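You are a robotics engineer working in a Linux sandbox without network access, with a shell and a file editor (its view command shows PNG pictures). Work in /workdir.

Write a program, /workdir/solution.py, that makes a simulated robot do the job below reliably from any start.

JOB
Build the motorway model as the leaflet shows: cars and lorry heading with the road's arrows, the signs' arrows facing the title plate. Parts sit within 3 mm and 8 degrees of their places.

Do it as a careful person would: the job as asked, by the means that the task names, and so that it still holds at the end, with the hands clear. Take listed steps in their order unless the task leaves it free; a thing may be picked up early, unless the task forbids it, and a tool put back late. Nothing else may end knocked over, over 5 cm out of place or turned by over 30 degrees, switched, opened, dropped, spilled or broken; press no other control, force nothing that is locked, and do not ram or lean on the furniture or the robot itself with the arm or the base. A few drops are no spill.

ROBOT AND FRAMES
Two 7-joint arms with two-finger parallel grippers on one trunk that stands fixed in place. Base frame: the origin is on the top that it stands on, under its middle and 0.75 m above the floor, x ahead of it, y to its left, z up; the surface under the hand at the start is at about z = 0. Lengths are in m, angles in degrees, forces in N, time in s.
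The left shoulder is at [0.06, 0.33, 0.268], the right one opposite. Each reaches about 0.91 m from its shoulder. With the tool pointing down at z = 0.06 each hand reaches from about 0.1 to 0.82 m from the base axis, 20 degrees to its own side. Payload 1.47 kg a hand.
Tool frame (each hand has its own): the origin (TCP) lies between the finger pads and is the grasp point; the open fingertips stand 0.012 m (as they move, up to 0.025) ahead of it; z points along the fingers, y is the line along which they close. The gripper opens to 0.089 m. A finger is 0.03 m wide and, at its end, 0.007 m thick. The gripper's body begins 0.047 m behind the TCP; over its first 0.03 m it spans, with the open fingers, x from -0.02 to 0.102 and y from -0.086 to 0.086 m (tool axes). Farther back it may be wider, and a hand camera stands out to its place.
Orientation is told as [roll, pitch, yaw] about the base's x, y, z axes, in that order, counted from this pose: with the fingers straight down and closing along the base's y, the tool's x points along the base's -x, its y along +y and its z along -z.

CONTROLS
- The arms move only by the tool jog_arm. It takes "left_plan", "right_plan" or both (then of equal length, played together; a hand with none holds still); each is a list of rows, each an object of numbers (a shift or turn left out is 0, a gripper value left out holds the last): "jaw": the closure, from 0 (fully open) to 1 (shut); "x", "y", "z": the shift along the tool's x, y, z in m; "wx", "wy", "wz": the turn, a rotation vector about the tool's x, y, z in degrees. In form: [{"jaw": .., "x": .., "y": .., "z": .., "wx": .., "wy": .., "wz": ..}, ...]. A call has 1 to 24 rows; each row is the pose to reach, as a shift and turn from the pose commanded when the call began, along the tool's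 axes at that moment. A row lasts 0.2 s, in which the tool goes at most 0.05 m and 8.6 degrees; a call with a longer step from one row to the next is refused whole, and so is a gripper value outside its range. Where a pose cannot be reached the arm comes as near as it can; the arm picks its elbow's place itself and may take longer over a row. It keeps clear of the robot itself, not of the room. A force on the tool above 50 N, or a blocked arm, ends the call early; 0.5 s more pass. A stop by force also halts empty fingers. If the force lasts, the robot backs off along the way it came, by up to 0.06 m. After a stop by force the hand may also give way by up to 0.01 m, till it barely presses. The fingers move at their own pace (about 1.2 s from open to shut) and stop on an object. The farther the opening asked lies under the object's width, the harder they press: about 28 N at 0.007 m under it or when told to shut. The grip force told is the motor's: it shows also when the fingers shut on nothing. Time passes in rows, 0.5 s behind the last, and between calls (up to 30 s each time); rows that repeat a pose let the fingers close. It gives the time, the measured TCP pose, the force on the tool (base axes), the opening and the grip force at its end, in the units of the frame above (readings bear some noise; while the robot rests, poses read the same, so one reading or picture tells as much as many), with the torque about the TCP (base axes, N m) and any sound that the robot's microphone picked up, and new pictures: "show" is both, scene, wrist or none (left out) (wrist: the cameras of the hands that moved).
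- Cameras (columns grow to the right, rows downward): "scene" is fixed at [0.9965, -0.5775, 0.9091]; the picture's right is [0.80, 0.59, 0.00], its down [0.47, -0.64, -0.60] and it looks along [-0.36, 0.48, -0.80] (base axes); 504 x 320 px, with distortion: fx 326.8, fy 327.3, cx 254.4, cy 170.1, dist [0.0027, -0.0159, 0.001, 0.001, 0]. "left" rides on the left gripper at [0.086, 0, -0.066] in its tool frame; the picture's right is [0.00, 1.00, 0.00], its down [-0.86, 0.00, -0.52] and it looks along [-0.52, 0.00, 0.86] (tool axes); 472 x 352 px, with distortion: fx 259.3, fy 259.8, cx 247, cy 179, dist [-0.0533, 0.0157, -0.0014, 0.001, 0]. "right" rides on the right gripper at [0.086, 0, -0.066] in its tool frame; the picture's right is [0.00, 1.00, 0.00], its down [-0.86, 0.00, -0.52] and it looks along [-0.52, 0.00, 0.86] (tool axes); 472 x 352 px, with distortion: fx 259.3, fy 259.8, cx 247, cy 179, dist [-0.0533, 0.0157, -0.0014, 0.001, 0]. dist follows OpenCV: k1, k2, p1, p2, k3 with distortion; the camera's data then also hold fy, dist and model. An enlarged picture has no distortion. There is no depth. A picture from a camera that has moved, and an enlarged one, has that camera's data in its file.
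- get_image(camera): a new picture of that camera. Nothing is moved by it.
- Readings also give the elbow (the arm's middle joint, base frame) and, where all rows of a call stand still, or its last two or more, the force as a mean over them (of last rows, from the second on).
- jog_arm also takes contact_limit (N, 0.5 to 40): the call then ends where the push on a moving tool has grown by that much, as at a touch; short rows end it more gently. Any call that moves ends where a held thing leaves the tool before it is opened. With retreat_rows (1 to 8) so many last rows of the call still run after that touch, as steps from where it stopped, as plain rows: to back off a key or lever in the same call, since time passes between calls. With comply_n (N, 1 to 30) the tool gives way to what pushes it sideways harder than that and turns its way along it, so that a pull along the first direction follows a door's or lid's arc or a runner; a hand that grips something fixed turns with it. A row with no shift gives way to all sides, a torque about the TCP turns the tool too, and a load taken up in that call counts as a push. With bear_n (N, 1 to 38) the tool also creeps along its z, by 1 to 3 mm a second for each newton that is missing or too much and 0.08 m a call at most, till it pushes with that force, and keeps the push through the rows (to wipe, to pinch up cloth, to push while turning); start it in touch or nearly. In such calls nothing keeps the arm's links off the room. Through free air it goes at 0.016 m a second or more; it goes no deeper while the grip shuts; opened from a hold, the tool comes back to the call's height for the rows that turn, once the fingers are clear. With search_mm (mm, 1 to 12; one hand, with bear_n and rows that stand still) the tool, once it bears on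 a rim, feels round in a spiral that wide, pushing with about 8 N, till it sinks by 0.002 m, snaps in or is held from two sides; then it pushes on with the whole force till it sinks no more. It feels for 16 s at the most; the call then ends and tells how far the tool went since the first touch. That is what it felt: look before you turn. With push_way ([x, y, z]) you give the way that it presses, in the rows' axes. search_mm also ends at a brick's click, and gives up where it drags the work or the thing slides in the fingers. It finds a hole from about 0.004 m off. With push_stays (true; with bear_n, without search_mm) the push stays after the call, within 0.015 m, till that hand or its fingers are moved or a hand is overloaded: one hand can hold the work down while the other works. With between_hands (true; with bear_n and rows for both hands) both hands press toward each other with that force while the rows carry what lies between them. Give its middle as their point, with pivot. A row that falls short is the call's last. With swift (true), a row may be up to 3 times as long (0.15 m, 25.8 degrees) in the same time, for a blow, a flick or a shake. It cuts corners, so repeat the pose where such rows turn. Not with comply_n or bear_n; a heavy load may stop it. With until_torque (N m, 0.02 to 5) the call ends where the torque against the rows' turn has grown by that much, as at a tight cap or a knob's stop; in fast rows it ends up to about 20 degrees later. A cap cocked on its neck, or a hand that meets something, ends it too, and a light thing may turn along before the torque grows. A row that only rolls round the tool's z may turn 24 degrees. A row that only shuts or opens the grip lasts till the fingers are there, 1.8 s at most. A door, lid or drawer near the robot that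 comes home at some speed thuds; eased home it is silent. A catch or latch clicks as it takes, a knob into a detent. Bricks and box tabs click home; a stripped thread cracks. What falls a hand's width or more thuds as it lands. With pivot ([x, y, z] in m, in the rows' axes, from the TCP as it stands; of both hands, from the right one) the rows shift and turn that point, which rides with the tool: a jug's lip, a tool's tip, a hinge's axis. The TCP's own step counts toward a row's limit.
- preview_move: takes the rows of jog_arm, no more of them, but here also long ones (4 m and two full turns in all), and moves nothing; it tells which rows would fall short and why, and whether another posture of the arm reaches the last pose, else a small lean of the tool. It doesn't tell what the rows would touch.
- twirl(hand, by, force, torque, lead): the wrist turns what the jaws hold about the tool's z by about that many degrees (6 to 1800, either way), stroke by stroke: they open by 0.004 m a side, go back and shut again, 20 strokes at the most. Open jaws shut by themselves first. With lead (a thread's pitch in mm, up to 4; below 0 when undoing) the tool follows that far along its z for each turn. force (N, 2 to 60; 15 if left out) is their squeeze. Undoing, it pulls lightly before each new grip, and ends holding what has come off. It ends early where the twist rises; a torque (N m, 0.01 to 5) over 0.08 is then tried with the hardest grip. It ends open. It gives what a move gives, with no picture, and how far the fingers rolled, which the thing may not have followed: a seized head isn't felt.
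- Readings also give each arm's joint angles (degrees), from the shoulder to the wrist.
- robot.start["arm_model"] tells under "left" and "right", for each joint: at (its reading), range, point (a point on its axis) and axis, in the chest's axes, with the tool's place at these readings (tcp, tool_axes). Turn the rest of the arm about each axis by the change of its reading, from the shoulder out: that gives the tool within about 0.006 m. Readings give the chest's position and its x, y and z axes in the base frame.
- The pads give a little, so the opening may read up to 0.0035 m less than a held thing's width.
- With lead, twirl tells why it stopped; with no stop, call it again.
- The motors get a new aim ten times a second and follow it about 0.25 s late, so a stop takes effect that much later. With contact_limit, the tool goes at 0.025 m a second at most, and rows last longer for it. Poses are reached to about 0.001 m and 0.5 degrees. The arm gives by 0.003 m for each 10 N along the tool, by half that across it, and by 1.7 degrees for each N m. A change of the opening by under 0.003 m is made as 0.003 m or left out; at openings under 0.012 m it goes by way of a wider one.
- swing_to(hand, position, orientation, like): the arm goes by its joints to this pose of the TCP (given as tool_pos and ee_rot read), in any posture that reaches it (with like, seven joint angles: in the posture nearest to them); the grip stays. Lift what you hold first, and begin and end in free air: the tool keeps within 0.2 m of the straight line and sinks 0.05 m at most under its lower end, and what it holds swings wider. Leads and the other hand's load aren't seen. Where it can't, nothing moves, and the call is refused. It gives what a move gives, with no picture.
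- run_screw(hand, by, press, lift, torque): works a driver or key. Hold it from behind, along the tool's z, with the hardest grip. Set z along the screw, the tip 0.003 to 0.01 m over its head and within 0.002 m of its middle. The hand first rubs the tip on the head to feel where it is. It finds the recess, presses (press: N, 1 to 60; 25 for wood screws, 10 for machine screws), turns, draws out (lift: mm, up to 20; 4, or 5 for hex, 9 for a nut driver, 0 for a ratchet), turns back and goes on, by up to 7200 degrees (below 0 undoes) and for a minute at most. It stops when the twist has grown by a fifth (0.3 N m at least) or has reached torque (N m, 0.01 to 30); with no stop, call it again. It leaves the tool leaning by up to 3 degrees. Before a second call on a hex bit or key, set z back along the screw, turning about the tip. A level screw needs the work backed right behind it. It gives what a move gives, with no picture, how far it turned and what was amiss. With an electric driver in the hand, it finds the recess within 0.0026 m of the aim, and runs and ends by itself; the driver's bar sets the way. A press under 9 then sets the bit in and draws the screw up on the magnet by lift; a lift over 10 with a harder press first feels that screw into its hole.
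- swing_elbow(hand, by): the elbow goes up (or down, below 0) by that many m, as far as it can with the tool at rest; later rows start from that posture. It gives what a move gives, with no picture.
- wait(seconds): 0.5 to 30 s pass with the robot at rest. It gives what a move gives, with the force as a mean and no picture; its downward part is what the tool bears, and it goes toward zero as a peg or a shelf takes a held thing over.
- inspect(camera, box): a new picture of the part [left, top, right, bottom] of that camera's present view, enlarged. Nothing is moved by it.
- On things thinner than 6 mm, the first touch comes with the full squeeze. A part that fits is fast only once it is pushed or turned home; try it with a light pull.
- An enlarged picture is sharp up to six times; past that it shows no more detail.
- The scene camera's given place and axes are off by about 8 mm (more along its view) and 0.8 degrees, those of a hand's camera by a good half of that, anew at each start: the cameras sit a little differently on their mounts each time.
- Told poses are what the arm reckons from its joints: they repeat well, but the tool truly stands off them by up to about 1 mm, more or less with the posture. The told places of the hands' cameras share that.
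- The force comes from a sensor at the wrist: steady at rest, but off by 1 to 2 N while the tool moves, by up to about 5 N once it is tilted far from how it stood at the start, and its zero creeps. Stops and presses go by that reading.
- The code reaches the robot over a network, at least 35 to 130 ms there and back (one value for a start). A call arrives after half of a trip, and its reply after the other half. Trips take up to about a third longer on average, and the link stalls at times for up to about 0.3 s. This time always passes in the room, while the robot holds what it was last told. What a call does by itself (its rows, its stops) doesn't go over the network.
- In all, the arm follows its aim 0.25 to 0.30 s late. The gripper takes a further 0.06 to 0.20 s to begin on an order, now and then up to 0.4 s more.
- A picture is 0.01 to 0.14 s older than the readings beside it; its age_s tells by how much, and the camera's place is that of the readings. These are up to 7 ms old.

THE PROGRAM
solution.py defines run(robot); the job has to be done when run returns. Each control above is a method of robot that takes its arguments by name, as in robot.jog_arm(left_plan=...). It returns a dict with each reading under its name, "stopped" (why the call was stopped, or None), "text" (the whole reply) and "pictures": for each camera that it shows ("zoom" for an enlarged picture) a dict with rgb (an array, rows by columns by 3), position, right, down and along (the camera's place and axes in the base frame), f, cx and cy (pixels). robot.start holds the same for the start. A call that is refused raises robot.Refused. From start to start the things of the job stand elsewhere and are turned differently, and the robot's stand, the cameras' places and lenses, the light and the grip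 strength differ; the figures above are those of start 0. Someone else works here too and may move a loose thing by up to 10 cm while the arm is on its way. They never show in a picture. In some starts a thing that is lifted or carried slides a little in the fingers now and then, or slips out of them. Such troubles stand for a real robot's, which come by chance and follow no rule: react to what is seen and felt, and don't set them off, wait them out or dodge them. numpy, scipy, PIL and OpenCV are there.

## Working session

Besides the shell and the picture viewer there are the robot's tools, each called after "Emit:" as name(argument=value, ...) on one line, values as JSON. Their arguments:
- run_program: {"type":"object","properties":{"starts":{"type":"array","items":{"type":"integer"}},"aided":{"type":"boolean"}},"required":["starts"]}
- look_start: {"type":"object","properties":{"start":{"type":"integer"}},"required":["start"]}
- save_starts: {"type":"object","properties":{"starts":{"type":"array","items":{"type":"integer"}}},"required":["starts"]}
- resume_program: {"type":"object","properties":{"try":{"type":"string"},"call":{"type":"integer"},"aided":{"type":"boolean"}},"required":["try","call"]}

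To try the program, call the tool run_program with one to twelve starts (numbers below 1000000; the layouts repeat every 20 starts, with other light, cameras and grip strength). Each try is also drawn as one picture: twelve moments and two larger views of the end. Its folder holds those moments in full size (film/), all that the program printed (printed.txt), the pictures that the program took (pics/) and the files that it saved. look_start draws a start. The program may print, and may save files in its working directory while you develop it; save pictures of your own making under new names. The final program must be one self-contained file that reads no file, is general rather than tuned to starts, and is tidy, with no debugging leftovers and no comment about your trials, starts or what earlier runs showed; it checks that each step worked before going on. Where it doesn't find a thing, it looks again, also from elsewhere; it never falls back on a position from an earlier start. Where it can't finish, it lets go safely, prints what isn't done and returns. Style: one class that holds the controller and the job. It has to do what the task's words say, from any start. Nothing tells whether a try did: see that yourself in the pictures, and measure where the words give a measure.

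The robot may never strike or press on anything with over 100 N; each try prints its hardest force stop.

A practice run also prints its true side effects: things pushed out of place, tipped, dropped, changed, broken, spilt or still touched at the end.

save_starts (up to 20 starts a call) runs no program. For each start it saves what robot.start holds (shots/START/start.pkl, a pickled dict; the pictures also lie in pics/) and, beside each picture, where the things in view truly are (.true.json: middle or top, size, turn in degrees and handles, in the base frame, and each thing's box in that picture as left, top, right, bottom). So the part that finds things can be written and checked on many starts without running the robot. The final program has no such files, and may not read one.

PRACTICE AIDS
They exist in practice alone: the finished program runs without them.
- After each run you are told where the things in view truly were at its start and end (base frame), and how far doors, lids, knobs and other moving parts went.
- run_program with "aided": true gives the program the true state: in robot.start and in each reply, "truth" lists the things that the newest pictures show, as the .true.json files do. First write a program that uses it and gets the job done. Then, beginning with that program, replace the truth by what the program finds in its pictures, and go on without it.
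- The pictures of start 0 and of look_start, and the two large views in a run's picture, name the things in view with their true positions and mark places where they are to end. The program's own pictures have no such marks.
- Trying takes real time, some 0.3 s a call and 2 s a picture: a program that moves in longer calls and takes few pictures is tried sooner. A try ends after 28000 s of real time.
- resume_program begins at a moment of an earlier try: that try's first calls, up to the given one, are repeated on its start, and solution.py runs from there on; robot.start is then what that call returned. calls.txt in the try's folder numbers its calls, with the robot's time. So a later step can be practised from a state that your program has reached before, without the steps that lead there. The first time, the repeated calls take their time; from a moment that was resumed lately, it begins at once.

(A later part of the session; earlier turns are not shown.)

```bash
cd /workdir && sed -n 520,930p src/f_builder.py
```

```text
            tools = viewpoints(targets, 0.35, (0, 14, 28), 30)
            costs, joints = self.effort(arm, tools)
            tools, joints, costs = (values[np.isfinite(costs)] for values in (tools, joints, costs))
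            costs += 2 * (np.linalg.norm(earlier[..., :3, :] - tools[:, :3], axis=(2, 3)) < 0.1).any(0)
            shown = in_survey_view(carry(inverse(tools @ arm.mount), spots))
            while len(tools):
                gains = shown @ (own * ((looks == 0) * (1.5 + 1.5 * near) + (looks == 1) * near))
                best = np.argmax(gains / (2 + costs + 0.2 * np.abs(joints - arm.joints).max(1)))
                if gains[best] < min(30, 0.4 * own.sum()):
                    break
                if self.attempt(self.travel, arm, tools[best]):
                    looks += sees(self.staged(self.picture(arm, 1.3)), spots + 0.02 * UP, 20)[0]
                shown[apart(tools[best], tools)[0] < 0.05] = False
        return [view for view in self.views if view.number >= first]

    def find_missing(self, place):
        """Searches ever more widely for parts that are not on the map, longest for one that is
        needed for this place."""
        while True:
            lacking = all(part.name != place.name for part in self.loose())
            parts = [part for part in self.missing() if part.searches < (
                len(SEARCH_REACH) if lacking and part.name == place.name else 4)]
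            if not parts:
                break
            views = self.survey(self.bench_spots(parts, 0.03))
            if all(part.last is None and part.pose is None for part in self.parts):
                views = self.views
                self.fit_mat([shift(y=y) for y in (0, 0.04, -0.04, 0.08, -0.08)])
            if views:
                self.find(parts, views)
            for part in parts:
                part.searches += part.pose is None
        if lacking:
            raise RuntimeError(f"no {place.name} is to be found")

    def find(self, parts, views):
        """Puts those of the missing parts on the map that the views show."""
        bare = [with_blockers(view, view.blockers + [(self.leaflet.shape, self.leaflet.pose)])
                for view in views]
        finds = []
        for name in dict.fromkeys(part.name for part in parts):
            wanted = [part for part in parts if part.name == name]
            for guess in self.guesses(wanted, bare):
                found = self.refine(wanted[0], guess, showing(wanted[0].shape, guess, bare))
                middle = middle_of(wanted[0].shape, found.pose)
                found.score -= 0.15 * sum(other == name and np.linalg.norm(spot - middle) < 0.012
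                                          for other, spot in self.mirages)
                finds.append((found, wanted))
        for found, wanted in sorted(finds, key=lambda find: -find[0].score - 0.04 * find[0].pose[2, 2]):
            part = next((part for part in wanted if part.pose is None), None)
            if (part and found.score > FOUND - 0.03 * max(part.searches - 2, 0) and found.share > 0.4
                    and not any(clash(part.shape, found.pose, other.shape, other.pose)
                                for other in self.standing())):
                part.pose, part.sure, part.since = found.pose, False, views[0].number

    def guesses(self, parts, views):
        """Poses at which the views may show some missing parts of one kind."""
        kind, spots = parts[0].kind, self.bench_spots(parts, SEARCH_STEP)
        for other in self.standing():
            spots = spots[box_gap(carry(inverse(other.pose), spots), other.shape.box) > 3 * MM]
        proposals = []
        for rest, sweep in zip(kind.rests, kind.sweeps):
            likely = sift(kind.shape, rest, spots, views, SEARCH_STEP)
            proposals += propose(kind.shape, rest, sweep, likely, views, SEARCH_STEP)
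        return (likeliest(proposals, 10 + 6 * len(parts))
                + [part.last for part in parts if part.last is not None])

    def tipped(self, kind, pose):
        """Poses near a given one in which a part lies across the nearest edge of the mat."""
        edges = self.mat.pose @ turn("z", (0, 90, 180, 270))
        edges = edges @ frame(np.tile(self.mat.shape.size[:2] / 2, 2)[:, None] * [1, 0, 0])
        edge = edges[middle_of(kind.shape, inverse(edges) @ pose)[:, 0].argmax()]
        tips = edge @ turn("y", np.arange(0, 28, 0.25)) @ inverse(edge)
        flat, about = laid(kind, pose, MAT_TOP), frame(middle_of(kind.shape, pose))
        poses = []
        for inward, angle in ((0, 0), (0.003, 0), (0, 7), (0, -7)):
            ways = tips @ frame(-inward * edge[:3, 0]) @ about @ turn("z", angle) @ inverse(about) @ flat
            poses.append(ways[np.abs(carry(ways, kind.shape.corners)[..., 2].min(1)).argmin()])
        return poses

    def refine(self, part, guess, views):
        """The best fit of a part near a guess; one in which it rests on its floor is preferred."""
        free = best_fit(part.shape, [guess], views, (4, 4, 1.5), (5, 5, 10), (3, 2, 1.2, 0.7, 0.5))
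        if free.score < 0.15:
            return free
        ground = carry(free.pose, part.shape.corners)[:, None] + grid(0, 0.004, 0.004)
        levels = np.unique(self.floor(ground))[::-1]
        guesses = [laid(part.kind, free.pose, level) for level in levels]
        if len(levels) > 1 and levels[0] == MAT_TOP and free.score > 0.22:
            guesses += self.tipped(part.kind, free.pose)
        firmness = 0.3 if len(levels) == 1 and free.pose[2, 2] > 0.9 else 1.0
        rested = best_fit(part.shape, guesses, views, (4, 4, firmness), (firmness, firmness, 10),
                          (3, 1.8, 1, 0.6, 0.5))
        return rested if rested.score > free.score - 0.08 else free

    def recheck(self, part, view):
        """Finds a loose part anew in a close view, and raises an error if it is not where it was."""
        found = self.refine(part, part.pose, [self.staged(view, part)])
        before, sure = part.pose, part.sure
        if found.score > CERTAIN:
            part.pose = found.pose
        else:
            self.take_off_map(part)
            self.find([part], [view])
            if part.pose is None and found.score > FOUND:
                part.pose = found.pose
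        if part.pose is None:
            self.mirages.append((part.name, middle_of(part.shape, before)))
            raise InterruptedError(f"the {part.name} is not to be seen where it was")
        distance, angle = apart(before @ part.kind.turns, part.pose)
        if distance.min() > 0.012 or angle.min() > 35:
            raise InterruptedError(f"the {part.name} does not lie as it did")
        part.pose, part.sure = part.pose @ inverse(part.kind.turns[angle.argmin()]), sure

    def review(self, view, but=None):
        """Doubts the parts that the view should show well and does not."""
        for part in self.standing(but):
            if np.linalg.norm(middle_of(part.shape, part.pose) - view.pose[:3, 3]) < 0.36:
                views = [self.staged(view, part)]
                found = best_fit(part.shape, [part.pose], views, 2, 3, (2, 1, 0.6))
                gone = found.share > 0.75 and found.score < 0.17
                if part.place and (gone or mark_sighting(part.kind, found.pose, views) < 0):
                    part.sure = False
                elif gone:
                    print(f"A {part.name} has left its place.")
                    self.take_off_map(part)

    def identify(self, part):
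        """Settles which way round a part lies, where its outline leaves that open."""
        for looks_left in (4, 3, 2, 1, 0):
            recent = [view for view in self.views if view.number >= part.since]
            views = [self.staged(view, part) for view in showing(part.shape, part.pose, recent)]
            ways = [self.refine(part, part.pose @ way, views) for way in part.kind.alike]
            ways, normals = open_ways(part.kind, ways, views)
            if not (normals and looks_left and self.attempt(self.look_at, part, normals)):
                break
            self.recheck(part, self.views[-1])
        part.pose, part.sure = ways[0].pose, True

    # ------------------------------------------------------------ planning

    def best_move(self, arm, part, goals, surcharges, limit=np.inf):
        """The cheapest way for an arm to bring a part to one of some poses, if it costs less
        than the limit."""
        best = Record(cost=limit, arm=None)
        holding = arm.load is part
        for grips in [arm.grips] if holding else grips_of(part.kind):
            boxes = gripper(grips.width, grips.opened, STAND_OFF)
            picks = grips.costs + (0 if holding else
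                                   rough_cost(arm, part.shape, part.pose[None], grips, 40)[0] + arm.parked)
            puts = rough_cost(arm, part.shape, goals, grips, 30) + surcharges[:, None]
            rough = picks + puts.min(0)
            for batch in np.array_split(np.argsort(rough)[:1500], 15):
                batch = batch[rough[batch] < best.cost]
                if not len(batch):
                    break
                cost, joints = np.zeros(1), arm.joints[None]
                if not holding:
                    cost, joints = self.hardship(arm, part.pose @ grips.poses[batch], boxes, 0.008, part, 0.07)
                totals = puts[:, batch] + picks[batch] + cost + 0.08 * np.abs(joints - arm.joints).max(1)
                pairs = np.argsort(totals, axis=None)[:200]
                goal, grip = np.unravel_index(pairs[totals.flat[pairs] < best.cost], totals.shape)
                if len(goal):
                    tools = goals[goal] @ grips.poses[batch[grip]]
                    cost, final = self.hardship(arm, tools, boxes, 0.008, part, 0.07)
                    cost += totals[goal, grip] + 0.08 * np.abs(final - joints[grip]).max(1)
                    k = cost.argmin()
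                    if cost[k] < best.cost:
                        best = Record(cost=cost[k], arm=arm, part=part, goal=goals[goal[k]], place=None,
                                      grip=grips.poses[batch[grip[k]]], width=grips.width, opened=grips.opened)
        return best

    def plan(self, place):
        """The move of a part to its place; or to a better place to take it from; or of a part
        that is in the way."""
        holder = self.holder()
        arms = [holder] if holder else self.arms
        parts = [holder.load] if holder else [part for part in self.loose() if part.name == place.name]
        best = Record(cost=np.inf, arm=None)
        for part, arm in product(parts, arms):
            if part.name == place.name:
                goals = self.base.pose @ place.pose @ part.kind.turns
                move = self.best_move(arm, part, goals, np.zeros(len(goals)), best.cost)
                if move.arm:
                    best, best.place = move, place
        for part in parts:
            if best.cost > 6 + 10 * part.stagings:
                move = self.plan_rest(arms, part, best.cost, 4 + 10 * part.stagings)
                best = move if move.arm else best
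        if parts and not best.arm and not holder:
            for other in sorted(self.loose(), key=lambda other: apart(other.pose, parts[0].pose)[0]):
                if not best.arm and not other.stagings and apart(other.pose, parts[0].pose)[0] < 0.2:
                    best = self.plan_rest(arms, other)
        return best

    def free_spots(self, arm, part):
        """The three best spots on the mat for an arm to put a part down, with their costs."""
        radius = np.linalg.norm(part.shape.size[:2]) / 2
        spots = carry(self.mat.pose, grid(0, self.mat.shape.size[:2] / 2 - min(radius + 0.01, 0.05), 0.02))
        gap = np.min([box_gap(carry(inverse(thing.pose), spots + 0.01 * UP), thing.shape.box)
                      for thing in (self.base, *self.standing(part))], axis=0)
        costs = np.where(gap > radius + 0.008, 3 * shortfall(gap / (radius + 0.045)), np.inf)
        for shoulder in (arm.points[0], min(self.arms, key=self.base_distance).points[0]):
            costs += ((np.linalg.norm((spots - shoulder)[:, :2], axis=1) - 0.48) / 0.2) ** 4
        for _ in range(3):
            best = costs.argmin()
            yield spots[best], costs[best]
            costs[np.linalg.norm(spots - spots[best], axis=1) < 0.06] = np.inf

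    def plan_rest(self, arms, part, limit=np.inf, surcharge=0.0):
        """The cheapest move of a part to a free spot: upright, or else with its top towards the
        arm that is to take it next, and in any case not as it lies now."""
        rests = np.array(part.kind.rests + part.kind.leans)
        rests = (turn("z", np.arange(0, 360, 30))[:, None] @ rests).reshape(-1, 4, 4)
        shoulder = min(self.arms, key=self.base_distance).points[0]
        best = Record(cost=limit, arm=None)
        for arm in arms:
            for spot, cost in self.free_spots(arm, part):
                goals, tops = frame(spot) @ rests, rests[:, :3, 2]
                worse = np.select([tops[:, 2] > 0.99, tops[:, 2] > 0.5],
                                  [0, 2], 14 - 3 * tops @ unit((shoulder - spot) * [1, 1, 0]))
                if part.pose is not None:
                    same = (apart(part.pose, goals)[0] < 0.1) & (tops @ part.pose[:3, 2] > 0.8)
                    worse[same] += 30
                move = self.best_move(arm, part, goals, worse + cost + surcharge, best.cost)
                best = move if move.arm else best
        return best

    # ------------------------------------------------------------ handling

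    def pick(self, move):
        arm, part = move.arm, move.part
        self.open_to(arm, move.opened)
        self.travel(arm, part.pose @ stand_off(part.shape, move.grip), part.pose @ move.grip)
        view = self.picture(arm, 1.25)
        self.recheck(part, view)
        self.review(view, part)
        above, tool = part.pose @ stand_off(part.shape, move.grip), part.pose @ move.grip
        boxes = gripper(move.width, move.opened, STAND_OFF)
        if self.hardship(arm, tool[None], boxes, 0.008, part, near=arm.joints)[0][0] > move.cost + 4:
            arm.failures.append(tool)
            raise InterruptedError(f"the {part.name} needs another grip")
        stopped = self.jog(arm, [above, tool], contact_limit=6)
        if not stopped:
            self.read(self.play(arm, [{"jaw": 1.0}]))
        if stopped or not -4.5 * MM < arm.opening - move.width < 3 * MM:
            trouble = stopped or f"the fingers shut to {arm.opening / MM:.0f} mm"
            arm.failures.append(tool)
            self.open_to(arm, max(move.opened, arm.opening + 0.006 * (not stopped)))
            self.jog(arm, [above])
            self.recheck(part, self.picture(arm, 1.25))
            raise InterruptedError(f"no grip on the {part.name}: {trouble}")
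        arm.load, arm.held = part, inverse(move.grip)
        arm.grips = Record(width=move.width, opened=move.opened, poses=move.grip[None], costs=np.zeros(1))
        self.take_off_map(part)

    def check_load(self, arm, view):
        """Sees how the part sits in the fingers, and raises an error if it has left them."""
        part, views = arm.load, [with_blockers(view, view.blockers[:1])]
        found = best_fit(part.shape, [arm.pose @ arm.held], views, (1, 0.7, 0.7), (0.7, 1.2, 0.7),
                         (1.5, 1, 0.6, 0.4, 0.3), arm.pose)
        pads = shift(z=fingertip(arm.grips.width) - 0.008)
        slides = [shift(x, 0, z) @ pads @ turn("y", angle) @ inverse(pads)
                  for x, z, angle in product((0, 0.005, -0.005), (0, 0.005), (0, 10, -10))]
        slid = best_fit(part.shape, [arm.pose @ slide @ arm.held for slide in slides], views,
                        (4, 0.7, 4), (0.7, 8, 0.7), (2.5, 1.5, 1, 0.6, 0.4, 0.3), arm.pose)
        moved = np.abs(outline(part.shape, found.pose, views[0]).slope @ offset(found.pose, slid.pose))
        if slid.score > found.score + 0.13 and (found.score < FOUND or np.mean(moved > 1.5) > 0.1):
            found = slid
        if arm.opening < arm.grips.width - 5 * MM or found.score < 0.2 and arm.opening < 5 * MM:
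            arm.load, part.last = None, arm.pose @ arm.held
            raise InterruptedError(f"the {part.name} has slipped out of the fingers")
        arm.held = inverse(arm.pose) @ found.pose
        arm.grips.poses = inverse(arm.held)[None]
        view.blockers[1:] = [(part.shape, found.pose)]

    def check_base(self, view):
        """The base's pose in a close view; if it has been moved, it is sought and an error raised."""
        shape, views, spreads = self.base.pegged, [self.staged(view)], (2.5, 1.5, 0.8, 0.5, 0.3)
        found = best_fit(shape, [self.base.pose], views, (2, 2, 0.6), (0.1, 0.1, 0.5), spreads)
        if found.support < 0.75:
            guesses = [found.pose, *(self.base.pose @ frame(grid(0, 0.01, 0.01)))]
            found = best_fit(shape, guesses, views, (10, 10, 0.6), (0.1, 0.1, 3), (7, 4, *spreads))
        if found.support < 0.55:
            self.sight_base(view.arm)
            raise InterruptedError("the base was not where it had been")
        self.set_base(levelled(self.base.rest, found.pose))
        return found.pose

    def line_up(self, move):
        """Holds the part over the goal of a move; returns the tool's pose for it to be there."""
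        arm, part, goal = move.arm, move.part, move.goal
        above, on_base = shift(z=part.kind.peg_height + 0.012), inverse(self.base.pose) @ goal
        tool = goal @ inverse(arm.held)
        if np.greater(apart(arm.pose, above @ tool), (0.02, 10)).any():
            self.travel(arm, above @ tool, tool)
        for _ in range(3):
            view = self.picture(arm)
            self.check_load(arm, view)
            if move.place:
                goal = self.check_base(view) @ on_base
                move.goal = self.base.pose @ on_base
            tool = goal @ inverse(arm.held)
            if np.less(apart(arm.pose, above @ tool), (0.004, 3)).all():
                break
            boxes = gripper(arm.grips.width, arm.grips.opened, STAND_OFF)
            if np.isinf(self.hardship(arm, tool[None], boxes, 0.008, part, near=arm.joints)[0][0]):
                raise InterruptedError(f"the {part.name} has slid too far in the fingers")
            self.jog(arm, [above @ tool])
        return tool

    def lower(self, arm, tool, height):
        """Brings the tool down on a pose, gently from a height on, till it touches; tells how far
        above the pose that is."""
        self.jog(arm, [shift(z=height) @ tool])
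        self.jog(arm, [shift(z=-2 * MM) @ tool], 1.5 * MM, contact_limit=5)
        return arm.pose[2, 3] - tool[2, 3]

    def let_go(self, arm):
        """Opens the fingers and draws the hand back; returns a view of the part."""
        part = arm.load
        self.open_to(arm, arm.grips.opened)
        part.pose, part.since, arm.load = arm.pose @ arm.held, self.pictures, None
        self.jog(arm, [part.pose @ stand_off(part.shape, inverse(arm.held))])
        return self.picture(arm, 1.25)

    def put_in_place(self, move):
        """Puts the held part on its peg; where it catches, it is pressed or felt home."""
        arm, part = move.arm, move.part
        for search in ({}, {"search_mm": 3}, {"search_mm": 5}):
            tool = self.line_up(move)
            if self.lower(arm, tool, part.kind.peg_height + 0.003) > 1.5 * MM:
                down = (-UP @ arm.pose[:3, :3]).tolist()
                self.read(self.play(arm, [{}] * 10, bear_n=PRESS, push_way=down, **search))
                arm.aim = arm.pose
            if arm.pose[2, 3] - tool[2, 3] < 2.8 * MM:
                break
            self.jog(arm, [shift(z=part.kind.peg_height + 0.012) @ tool])
        else:
            arm.failures.append(tool)
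            raise InterruptedError(f"the {part.name} does not go onto its peg")
        view = self.let_go(arm)
        part.pose, part.place, part.sure, move.place.part = move.goal, move.place, False, part
        part.sure = self.sits(part, view)
        self.review(view, part)

    def put_down(self, move):
        """Sets the held part down on the mat, where it is to be gripped anew."""
        part = move.part
        self.lower(move.arm, self.line_up(move), 0.005)
        part.stagings += 1
        view = self.let_go(move.arm)
        if 0.5 < move.goal[2, 2] < 0.99:
            part.pose, part.sure = laid(part.kind, move.goal, MAT_TOP), False
        self.recheck(part, view)
        self.review(view, part)

    def put_aside(self, arm):
        """Sets the held part down on a free spot, just as it hangs."""
        part, (spot, _) = arm.load, next(self.free_spots(arm, arm.load))
        turned = turn("z", np.arange(0, 360, 15)) @ frame(axes=(arm.pose @ arm.held)[:3, :3])
        tools = np.array([frame(spot) @ resting(part.shape, way) for way in turned]) @ inverse(arm.held)
        high = shift(z=OVER_PARTS + 0.02) @ tools
        best = self.easiest([arm], high, np.zeros(len(high)))[1]
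        self.travel(arm, high[best], tools[best])
        self.lower(arm, tools[best], 0.012)
        self.let_go(arm)
        self.take_off_map(part)

    # ------------------------------------------------------------ checking the model

    def sits(self, part, view):
        """Whether a close view shows a placed part down on its peg and the right way round."""
        goal = self.check_base(view) @ inverse(self.base.pose) @ part.pose
        views = [self.staged(view, part)]
        home = best_fit(part.shape, [goal], views, 0.5, (0.4, 0.4, 2), (1.5, 1, 0.6, 0.4))
        others = [shift(z=part.kind.peg_height) @ goal, *(goal @ turn("z", (0, 180)))]
        other = best_fit(part.shape, others, views, 3, 4, (3, 2, 1.2, 0.7, 0.4))
        best = other if other.score > home.score + 0.08 else home
        distance, angle = apart(goal @ part.kind.turns, best.pose)
        return (best.score > FOUND and distance.min() < 2.8 * MM and angle.min() < 7
                and mark_sighting(part.kind, best.pose, views) >= 0)

    def check_seat(self, part):
        """Looks again at a placed part that is in doubt. If it does not sit, it counts as loose;
        one that carries others has to sit."""
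        carries = any(other.place and other.pose[2, 3] > part.pose[2, 3] + MM
                      and overlap(part.shape, part.pose, other.shape, other.pose) > 0
                      for other in self.standing(part))
        front = part.kind.mark and part.pose[:3, :3] @ part.kind.mark.normal
        sides = turn("z", range(0, 360, 45))[:, :3, 0]
        part.sure = True
        if not carries:
            view = self.look_at(part, [front] if part.kind.mark and front[2] > -0.5 else sides)
            if not self.sits(part, view):
                print(f"The {part.name} does not sit in its place.")
                part.place.part, part.place, part.sure, part.since = None, None, False, view.number
                self.recheck(part, view)

    def look_model_over(self):
        """Sees from both ends of the road that every part is still in its place."""
        for side, target in ((1, (0, 0, 0.03)), (-1, (0, 0.05, 0.07))):
            tools = viewpoints(carry(self.base.pose, np.array([target])), 0.28, (30, 45, 55))
            eyes = (inverse(self.base.pose) @ tools @ shift(*CAMERA))[:, :3, 3]
            view = self.look(self.arms, tools, -15 * side * eyes[:, 1], 1.15)
            self.check_base(view)
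            self.review(view)


def run(robot):
    Builder(robot).run()
```

```bash
cd /workdir && cat src/a_geom.py src/b_shapes.py
```

```text
"""Builds the motorway model of the leaflet with two arms.

Every part has a model of convex solids. Parts are found by matching these models to the
pictures of the hand cameras; grips and paths are chosen by testing a model of the gripper
against them. Lengths are in metres, except in the tables of shapes, which are in millimetres.
"""
from functools import lru_cache
from itertools import product
from types import SimpleNamespace as Record

import cv2
import numpy as np
from scipy.spatial import ConvexHull, cKDTree
from scipy.spatial.transform import Rotation

MM = 1e-3
HANDS = ("left", "right")
RIDGE = 2  # marks a thin line, which is matched by its middle
HIDDEN = 3  # marks a patch of colour whose border is not matched
UP = np.array([0.0, 0.0, 1.0])


# ---------------------------------------------------------------- poses (4 x 4 matrices)

def unit(v):
    return v / np.maximum(np.linalg.norm(v, axis=-1, keepdims=True), 1e-12)


def frame(place=(0, 0, 0), axes=np.eye(3)):
    place, axes = np.asarray(place, float), np.asarray(axes, float)
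    pose = np.zeros(np.broadcast_shapes(place.shape[:-1], axes.shape[:-2]) + (4, 4))
    pose[..., :3, :3], pose[..., :3, 3], pose[..., 3, 3] = axes, place, 1
    return pose


def shift(x=0.0, y=0.0, z=0.0):
    return frame((x, y, z))


def turn(axis, degrees):
    """Poses turned about x, y or z by one angle or many."""
    vector = np.multiply.outer(np.radians(degrees), np.eye(3)["xyz".index(axis)])
    return frame(axes=Rotation.from_rotvec(vector).as_matrix())


def inverse(pose):
    axes = np.swapaxes(pose[..., :3, :3], -1, -2)
    return frame(-(axes @ pose[..., :3, 3:])[..., 0], axes)


def carry(pose, points):
    return points @ np.swapaxes(pose[..., :3, :3], -1, -2) + pose[..., None, :3, 3]


def nudged(pose, step):
    """The pose shifted and turned along its own axes by (x, y, z, rotation vector)."""
    return pose @ frame(step[..., :3], Rotation.from_rotvec(step[..., 3:]).as_matrix())


def offset(start, end):
    """The step that nudges one pose into another."""
    between = inverse(start) @ end
    turned = Rotation.from_matrix(between[..., :3, :3]).as_rotvec()
    return np.concatenate([between[..., :3, 3], turned], -1)


def adjoint(pose):
    """Maps a step along the axes of a pose to the same step along its parent's axes."""
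    axes = pose[:3, :3]
    return np.block([[axes, np.cross(pose[:3, 3], axes.T).T], [np.zeros((3, 3)), axes]])


def doubt(millimetres, degrees):
    """The covariance of a pose with these spreads along and about the axes."""
    return np.diag(np.r_[np.ones(3) * millimetres * MM, np.radians(np.ones(3) * degrees)] ** 2)


def trust(millimetres, degrees, pose):
    """Weights of a guessed pose with these spreads along and about its parent's axes."""
    turned = adjoint(frame(axes=pose[:3, :3]))
    return turned.T @ np.linalg.inv(doubt(millimetres, degrees)) @ turned


def apart(start, end):
    """The distance and the angle (degrees) between poses."""
    step = offset(start, end)
    return np.linalg.norm(step[..., :3], axis=-1), np.degrees(np.linalg.norm(step[..., 3:], axis=-1))


def heading(pose):
    return np.degrees(np.arctan2(pose[..., 1, 0], pose[..., 0, 0]))


def grid(centre, reach, step):
    """Level points a step apart that reach so far along x and y from the centre."""
    x, y = (np.arange(-(r // step), r // step + 1) * step for r in np.ones(2) * reach)
    return np.stack(np.meshgrid(x, y, 0), -1).reshape(-1, 3) + centre


# ---------------------------------------------------------------- shapes (millimetres)

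def solid(colour, corners, rounding=0.0):
    """The hull of the corners, swollen by the rounding."""
    return Record(colour=colour, corners=np.array(corners, float) * MM, rounding=rounding * MM)


def block(colour, x, y, z, rounding=0.0):
    """A box; each extent is a range or a width about zero."""
    spans = [(-s / 2, s / 2) if np.isscalar(s) else s for s in (x, y, z)]
    return solid(colour, list(product(*[(a + rounding, b - rounding) for a, b in spans])), rounding)


def lathe(colour, profile, sides=16, at=(0, 0)):
    angles = np.arange(sides) * 2 * np.pi / sides
    return solid(colour, [(at[0] + r * np.cos(a), at[1] + r * np.sin(a), z)
                          for r, z in profile for a in angles])


def rod(colour, start, end, radius):
    across = np.linalg.svd(np.subtract(end, start)[None])[2][1:] * 0.01
    return solid(colour, [np.add(p, s * a) for p in (start, end) for a in across for s in (1, -1)],
                 radius)


def peg(colour, x, y, z, width, length, height, chamfer=1.4, taper=2.5):
    levels = [(0, 0), (0, height - taper), (chamfer, height)]
    return solid(colour, [(x + i * (width / 2 - c), y + j * (length / 2 - c), z + h)
                          for c, h in levels for i in (1, -1) for j in (1, -1)])


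def patch(colour, normal, level, corners, brighter=0):
    """A flat mark on the face with that normal ("+x", "-z", ...); it may be known to be
    brighter (1) or darker (-1) than what lies round it."""
    axis = "xyz".index(normal[1])
    return Record(colour=colour, brighter=brighter, normal=np.eye(3)[axis] * int(normal[0] + "1"),
                  corners=np.insert(np.array(corners, float), axis, level, 1) * MM)


def oblong(u, v, width, height):
    return [(u + i * width / 2, v + j * height / 2) for i, j in ((-1, -1), (1, -1), (1, 1), (-1, 1))]


def disc(u, v, radius):
    return [(u + radius * np.cos(a), v + radius * np.sin(a)) for a in np.arange(10) * np.pi / 5]


def inside(planes, points, margin=0.0):
    return (points @ planes[:, :3].T + planes[:, 3]).max(-1) < margin


def hull_edges(body, hull):
    """The edges of a solid with the normals of the two faces that meet there."""
    for face, others in enumerate(hull.neighbors):
        for corner, other in enumerate(others):
            one, two = hull.equations[[face, other], :3]
            if face < other and one @ two < 0.9999:
                start, end = body.corners[np.delete(hull.simplices[face], corner)]
                sharp = one @ two < 0.85 and body.rounding < 1.1 * MM
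                yield start, end, one, two, unit(one + two), body.rounding, sharp, 0


def patch_edges(mark):
    following = np.roll(mark.corners, -1, 0)
    sense = 1 if np.cross(mark.corners, following).sum(0) @ mark.normal >= 0 else -1
    for start, end in zip(mark.corners, following[:1] if len(following) == 2 else following):
        out = sense * unit(np.cross(end - start, mark.normal))
        yield start, end, mark.normal, mark.normal, out, 0.0, True, mark.brighter


def skin(body, hull, spacing):
    """Evenly spread points on a solid, with their normals."""
    corners = body.corners[hull.simplices]
    sides = corners[:, 1:] - corners[:, :1]
    area = np.linalg.norm(np.cross(sides[:, 0], sides[:, 1]), axis=1) / 2
    weight = area + body.rounding * np.linalg.norm(sides, axis=2).max(1) / 2
    index = np.arange(max(int(weight.sum() / spacing ** 2), 4)) + 0.5
    face = np.searchsorted(np.cumsum(weight) / weight.sum(), index / len(index))
    mix = index[:, None] * [0.754878, 0.569840] % 1
    mix = np.where(mix.sum(1, keepdims=True) > 1, 1 - mix, mix)
    normals = hull.equations[face, :3]
    return corners[face, 0] + (mix[..., None] * sides[face]).sum(1) + body.rounding * normals, normals


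def build(solids, marks=(), spacing=1.5, grain=2.5, slack=0.7):
    """Samples the edges of a shape at that spacing and its faces at that grain. The true edges
    may lie off them by the slack."""
    hulls = [ConvexHull(body.corners) for body in solids]
    planes = [np.unique(hull.equations.round(7), axis=0) - [0, 0, 0, body.rounding]
              for body, hull in zip(solids, hulls)]
    edges = [(k, *edge) for k, pair in enumerate(zip(solids, hulls)) for edge in hull_edges(*pair)]
    edges += [(-1, *edge) for mark in marks if mark.brighter != HIDDEN for edge in patch_edges(mark)]
    owner, start, end, one, two, out, rounding, sharp, brighter = map(np.array, zip(*edges))
    counts = np.round(np.linalg.norm(end - start, axis=1) / (spacing * MM) + 0.1).astype(int)
    edge = np.repeat(np.arange(len(edges)), counts)
    part_way = np.concatenate([(np.arange(n) + 0.5) / max(n, 1) for n in counts])[:, None]
    points, normals, colours = [], [], []
    for k, (body, hull) in enumerate(zip(solids, hulls)):
        spots, facing = skin(body, hull, grain * MM)
        bare = np.ones(len(spots), bool)
        for other in planes[:k] + planes[k + 1:]:
            bare &= ~inside(other, spots + 0.2 * MM * facing)
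        paint = np.full(len(spots), body.colour, dtype="U8")
        for mark in (m for m in marks if len(m.corners) > 2):
            flat = np.abs(mark.normal) < 0.5
            border = (mark.corners[:, flat] / MM).astype(np.float32)
            near = (facing @ mark.normal > 0.9) & (np.abs((spots - mark.corners[0]) @ mark.normal) < MM)
            for i in np.flatnonzero(near):
                if cv2.pointPolygonTest(border, tuple(spots[i, flat] / MM), False) > 0:
                    paint[i] = mark.colour
        points.append(spots[bare]), normals.append(facing[bare]), colours.append(paint[bare])
    corners = np.concatenate([body.corners + body.rounding * way for body in solids
                              for way in np.r_[np.eye(3), -np.eye(3)]])
    samples = start[edge] + part_way * (end - start)[edge]
    cloud = np.concatenate([samples + (rounding[:, None] * out)[edge], *points])
    return Record(
        planes=planes, corners=corners[ConvexHull(corners).vertices],
        box=np.array([[corners.min(0), corners.max(0)]]), size=np.ptp(corners, axis=0),
        middle=(corners.min(0) + corners.max(0)) / 2, slack=slack * MM,
        cloud=cloud[np.unique(np.floor(cloud / (4 * MM)), axis=0, return_index=True)[1]],
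        skin=np.concatenate(points), normals=np.concatenate(normals), paint=np.concatenate(colours),
        points=samples, along=unit(end - start)[edge], one=one[edge], two=two[edge], out=out[edge],
        rounding=rounding[edge], sharp=sharp[edge], brighter=brighter[edge], owner=owner[edge])


def middle_of(shape, pose):
    return carry(pose, shape.middle[None])[..., 0, :]


def resting(shape, turned):
    """The turned shape on the plane z = 0, its middle over the origin."""
    x, y, _ = middle_of(shape, turned)
    return shift(-x, -y, -carry(turned, shape.corners)[:, 2].min()) @ turned


def box_gap(points, boxes):
    """The distance of points from the nearest of some boxes, each given by two corners."""
    points, nearest = np.moveaxis(points, -1, 0).astype(np.float32, order="C"), np.inf
    for low, high in boxes.astype(np.float32):
        nearest = np.minimum(nearest, sum((p - p.clip(a, b)) ** 2 for p, a, b in zip(points, low, high)))
    return np.sqrt(nearest)


# ---------------------------------------------------------------- the kit

# The leaflet's steps: each part's name, its place on the base (mm) and its turn there.
STEPS = [
    [("hedge", 0, y, 0, 0) for y in (96, 0, -96)],
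    [("white car", -68, 35, 0, 180), ("yellow car", -68, -50, 0, 180), ("red car", 34, -45, 0, 0)],
    [("lorry", 68, 30, 0, 0)],
    [("container", 68, 16, 12, 0)],
    [("tree", x, y, 0, 0) for x, y in ((-110, -8), (-110, -98), (110, -70))],
    [("post", x, 100, 0, 0) for x in (110, -110)],
    [("beam", 0, 100, 64, 0)],
    [("blue sign", -66, 100, 82, 0), ("green sign", 0, 100, 82, 0), ("orange sign", 66, 100, 82, 0)],
    [("lamp", 0, y, 0, 0) for y in (48, -48)],
]
SIDES = ((1, "+x"), (-1, "-x"))


def car(colour):
    cabin = [(s * 7.7, y, z) for s in (1, -1)
             for y, z in ((9.65, 10.8), (-20.3, 10.8), (3.2, 16), (-18.25, 16))]
    return build([block(colour, 18, 44, (0, 10.8), 1.4), solid("dark", cabin),
                  block(colour, 16.3, (-18.25, 3.2), (16, 17), 0.3)],
                 [patch("dark", side, s * 9.1, disc(y, 3.75, 3.75), -1)
                  for s, side in SIDES for y in (13.5, -13.5)])


def lorry():
    windows = [patch("dark", side, s * 12.3, oblong(38.6, 26.9, 9.5, 8), -1) for s, side in SIDES]
    return build([block("dark", 24, 92, (0, 12)), block("red", 24.2, (23, 46), (12, 36), 2.5),
                  peg("dark", 0, -14, 12, 6, 16, 8)],
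                 windows + [patch("dark", "+y", 46.2, oblong(0, 27.3, 21, 9), -1)])


def tree():
    crown = [(17.2 * np.cos(a), 39.8 + 17 * np.sin(a)) for a in np.radians(np.arange(-75, 76, 30))]
    return build([lathe("brown", [(9.6, 0), (9.6, 8), (8.8, 9.6), (3.6, 14)]),
                  rod("brown", (0, 0, 12), (0, 0, 28), 3), lathe("green", crown, 12)], slack=1.2)


def post():
    return build([block("grey", 22, 22, (0, 13), 1), block("grey", 12, 12, (11, 64), 1),
                  peg("grey", 0, 0, 64, 6, 6, 11, 1.2, 2)])


def beam():
    nodes = [(x, 17 if k % 2 else 1.4) for k, x in enumerate(np.linspace(-118.5, 118.5, 17))]
    braces = [patch("grey", side, s * 7.8, nodes[k:k + 2], RIDGE)
              for s, side in ((1, "+y"), (-1, "-y")) for k in range(16)]
    rails = [patch("grey", "+z", 18, [(-118, y), (118, y)], RIDGE) for y in (7.2, -7.2)]
    holes = [patch("dark", side, z, oblong(x, 0, 6.7, 6.7), -1)
             for side, z in (("+z", 18), ("-z", 0)) for x in (110, -110)]
    pegs = [peg("grey", x, 0, 18, 14.2, 6.2, 8) for x in (-66, 0, 66)]
    return build([block("grey", 238, 16.1, (0, 18))] + pegs, braces + rails + holes, 2, 3, 1.0)


def sign(colour):
    return build([block("grey", 28, 15, (0, 12), 0.4), block(colour, 50, 3, (12, 42.3), 0.4)])


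def lamp():
    arms = [rod("grey", (0, 0, 76), (x, 0, 88), 1.25) for x in (20, -20)]
    heads = [block("grey", x, 4.1, (87.5, 90), 0.8) for x in ((19.4, 29), (-29, -19.4))]
    return build([block("grey", 15, 15, (0, 14.7), 0.4), rod("grey", (0, 0, 13), (0, 0, 77), 1.8)]
                 + arms + heads, grain=2)


def base_pegs():
    return [lathe("grey", [(3, 0), (3, 5), (1.6, 8)], 12, (x, y)) if name == "tree" else
            peg("grey", x, y, 0, *((7, 7) if name in ("post", "lamp") else (6, 16)), 8)
            for step in STEPS for name, x, y, z, _ in step if z == 0]


def model_base(pegs):
    """The origin is the middle of its top; the title plate is on the side towards -y."""
    arrow = [(-2, -13.1), (2, -13.1), (2, 1.8), (6.8, 1.8), (0, 15.6), (-6.8, 1.8), (-2, 1.8)]
    marks = [patch("road", "+z", 0, oblong(x, 0, 77, 260), HIDDEN) for x in (49.5, -49.5)]
    for s in (1, -1):
        marks += [patch("white", "+z", 0, [(s * x, -128), (s * x, 128)], RIDGE) for x in (14, 86)]
        marks += [patch("white", "+z", 0, [(s * 50, y - 7), (s * 50, y + 7)], RIDGE)
                  for y in range(121, -120, -34)]
        marks += [patch("white", "+z", 0, [(s * x + u, y + s * v) for u, v in arrow], 1)
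                  for x, y in ((32, 100), (32, -100), (68, 105), (68, -105))]
    return build([block("grass", 260, 260, (-16, 0))] + pegs, marks, 2, 8)


def work_mat():
    return build([block("mat", 320, 880, (-6, 0))], (), 8, 20)


def leaflet():
    """The origin is the middle of the board's lower edge; y runs up its face."""
    lines = [[(x, 7), (x, 272)] for x in (-203, -102, 0, 102, 203)]
    lines += [[(-203, y), (203, y)] for y in (7, 95, 184, 272)]
    return build([block("white", 420, (0, 302), (-4, 0))],
                 [patch("dark", "+z", 0, line, -RIDGE) for line in lines]
                 + [patch("road", "+z", 0, oblong(152.5, 45, 69, 70), -1)], 6, 15)


def kind(shape, folds, lying, holds, alike=(), mark=None, tips=None, peg_height=8):
    """A kind of part.

    folds: how many ways round it fits its place (12 for a round one).
    lying: the turns by which it may lie, besides standing.
    holds: for each pair of faces to grip, the axis across them, their distance, their extents
        along the other two axes, and a cost.
    alike: turns that leave its outline much the same.
    mark: a face, its level and a line across what tells the turns apart: a socket or an arrow.
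    tips: the axis about which it falls upright by itself when it is let go leaning."""
    about = frame(shape.middle)
    turns = turn("z", np.arange(folds) * 360 / folds)
    rests = [resting(shape, turn(*way)) for way in [("z", 0), *lying]]
    alike = [about @ turn(*way) @ inverse(about) for way in [("z", 0), *alike]]
    return Record(
        shape=shape, folds=folds, turns=turns, holds=holds, rests=rests, alike=alike,
        ups=np.array([(rest @ way)[2, :3] for rest in rests for way in [*turns, *alike]]),
        sweeps=[360 // folds * (folds < 12)] + [360] * len(lying),
        leans=[resting(shape, turn(tips, angle)) for angle in (25, -25) if tips],
        mark=mark and patch("dark", *mark), peg_height=peg_height * MM, grips=None)


def laid(kind, pose, level):
    """The nearest pose in which a part rests on a floor at this level."""
    up = pose[:3, :3] @ kind.ups[np.argmax(kind.ups @ pose[2, :3])]
    righting = Rotation.from_rotvec(unit(np.cross(up, UP)) * np.arccos(min(up[2], 1)))
    x, y, _ = middle_of(kind.shape, pose)
    return shift(x, y, level) @ resting(kind.shape, frame(axes=righting.as_matrix()) @ pose)


def kit():
    sides = [("y", 90), ("y", -90), ("y", 180)]
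    socket = ("-z", 0, [(0, -21), (0, 21)])
    kinds = {
        "hedge": kind(build([block("green", 16, 56, (0, 16), 2)]), 2, sides[::2],
                      [("x", 16, (-20, 20), (2, 14), 0), ("y", 56, (-6, 6), (2, 14), 2.5)],
                      sides, socket, "y"),
        "lorry": kind(lorry(), 1, sides[:2] + [("x", 160)],
                      [("x", 24, (-20, 30), (0, 12), 0), ("x", 24, (25, 44), (12, 34), 0),
                       ("z", 36, (-10, 10), (25, 44), 1)], tips="y"),
        "container": kind(build([block("azure", 23.1, 61, (0, 25.9))]), 2, sides[::2] + [("x", 90)],
                          [("x", 23, (-20, 20), (0, 26), 0), ("y", 61, (-11, 11), (0, 26), 1.5)],
                          sides, socket, "y"),
        "tree": kind(tree(), 12, [("y", 78)], [("x", 34, (-4, 4), (36, 44), 0)]),
        "post": kind(post(), 4, [("y", 96)],
                     [("x", 12, (-5, 5), (16, 62), 0), ("z", 75, (-2, 2), (-2, 2), 2)]),
        "beam": kind(beam(), 2, [("x", 90)],
                     [("y", 15.4, (-45, 45), (0, 18), 0), ("z", 18, (12, 54), (-7, 7), 2)],
                     tips="x", peg_height=11),
        "lamp": kind(lamp(), 2, [("x", 93)],
                     [("y", 3.6, (-1, 1), (48, 86), 0), ("x", 3.6, (-1, 1), (20, 70), 1),
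                      ("x", 15, (-7, 7), (0, 14), 1)]),
    }
    for colour in ("white", "yellow", "red"):
        kinds[colour + " car"] = kind(
            car(colour), 1, sides,
            [("x", 18, (-18, 18), (1.4, 9.4), 0), ("y", 44, (-7, 7), (1.4, 9.4), 2.5)],
            [("z", 180), ("y", 180), ("x", 180)], tips="y")
    for name, colour in (("blue", "blue"), ("green", "teal"), ("orange", "orange")):
        kinds[name + " sign"] = kind(
            sign(colour), 1, [("x", 101)],
            [("y", 3, (-20, 20), (15, 42), 0), ("x", 50, (-1, 1), (13, 42), 1.5)],
            [("z", 180)], ("-y", -1.5, [(-20, 28), (20, 28)]))
    return kinds
```

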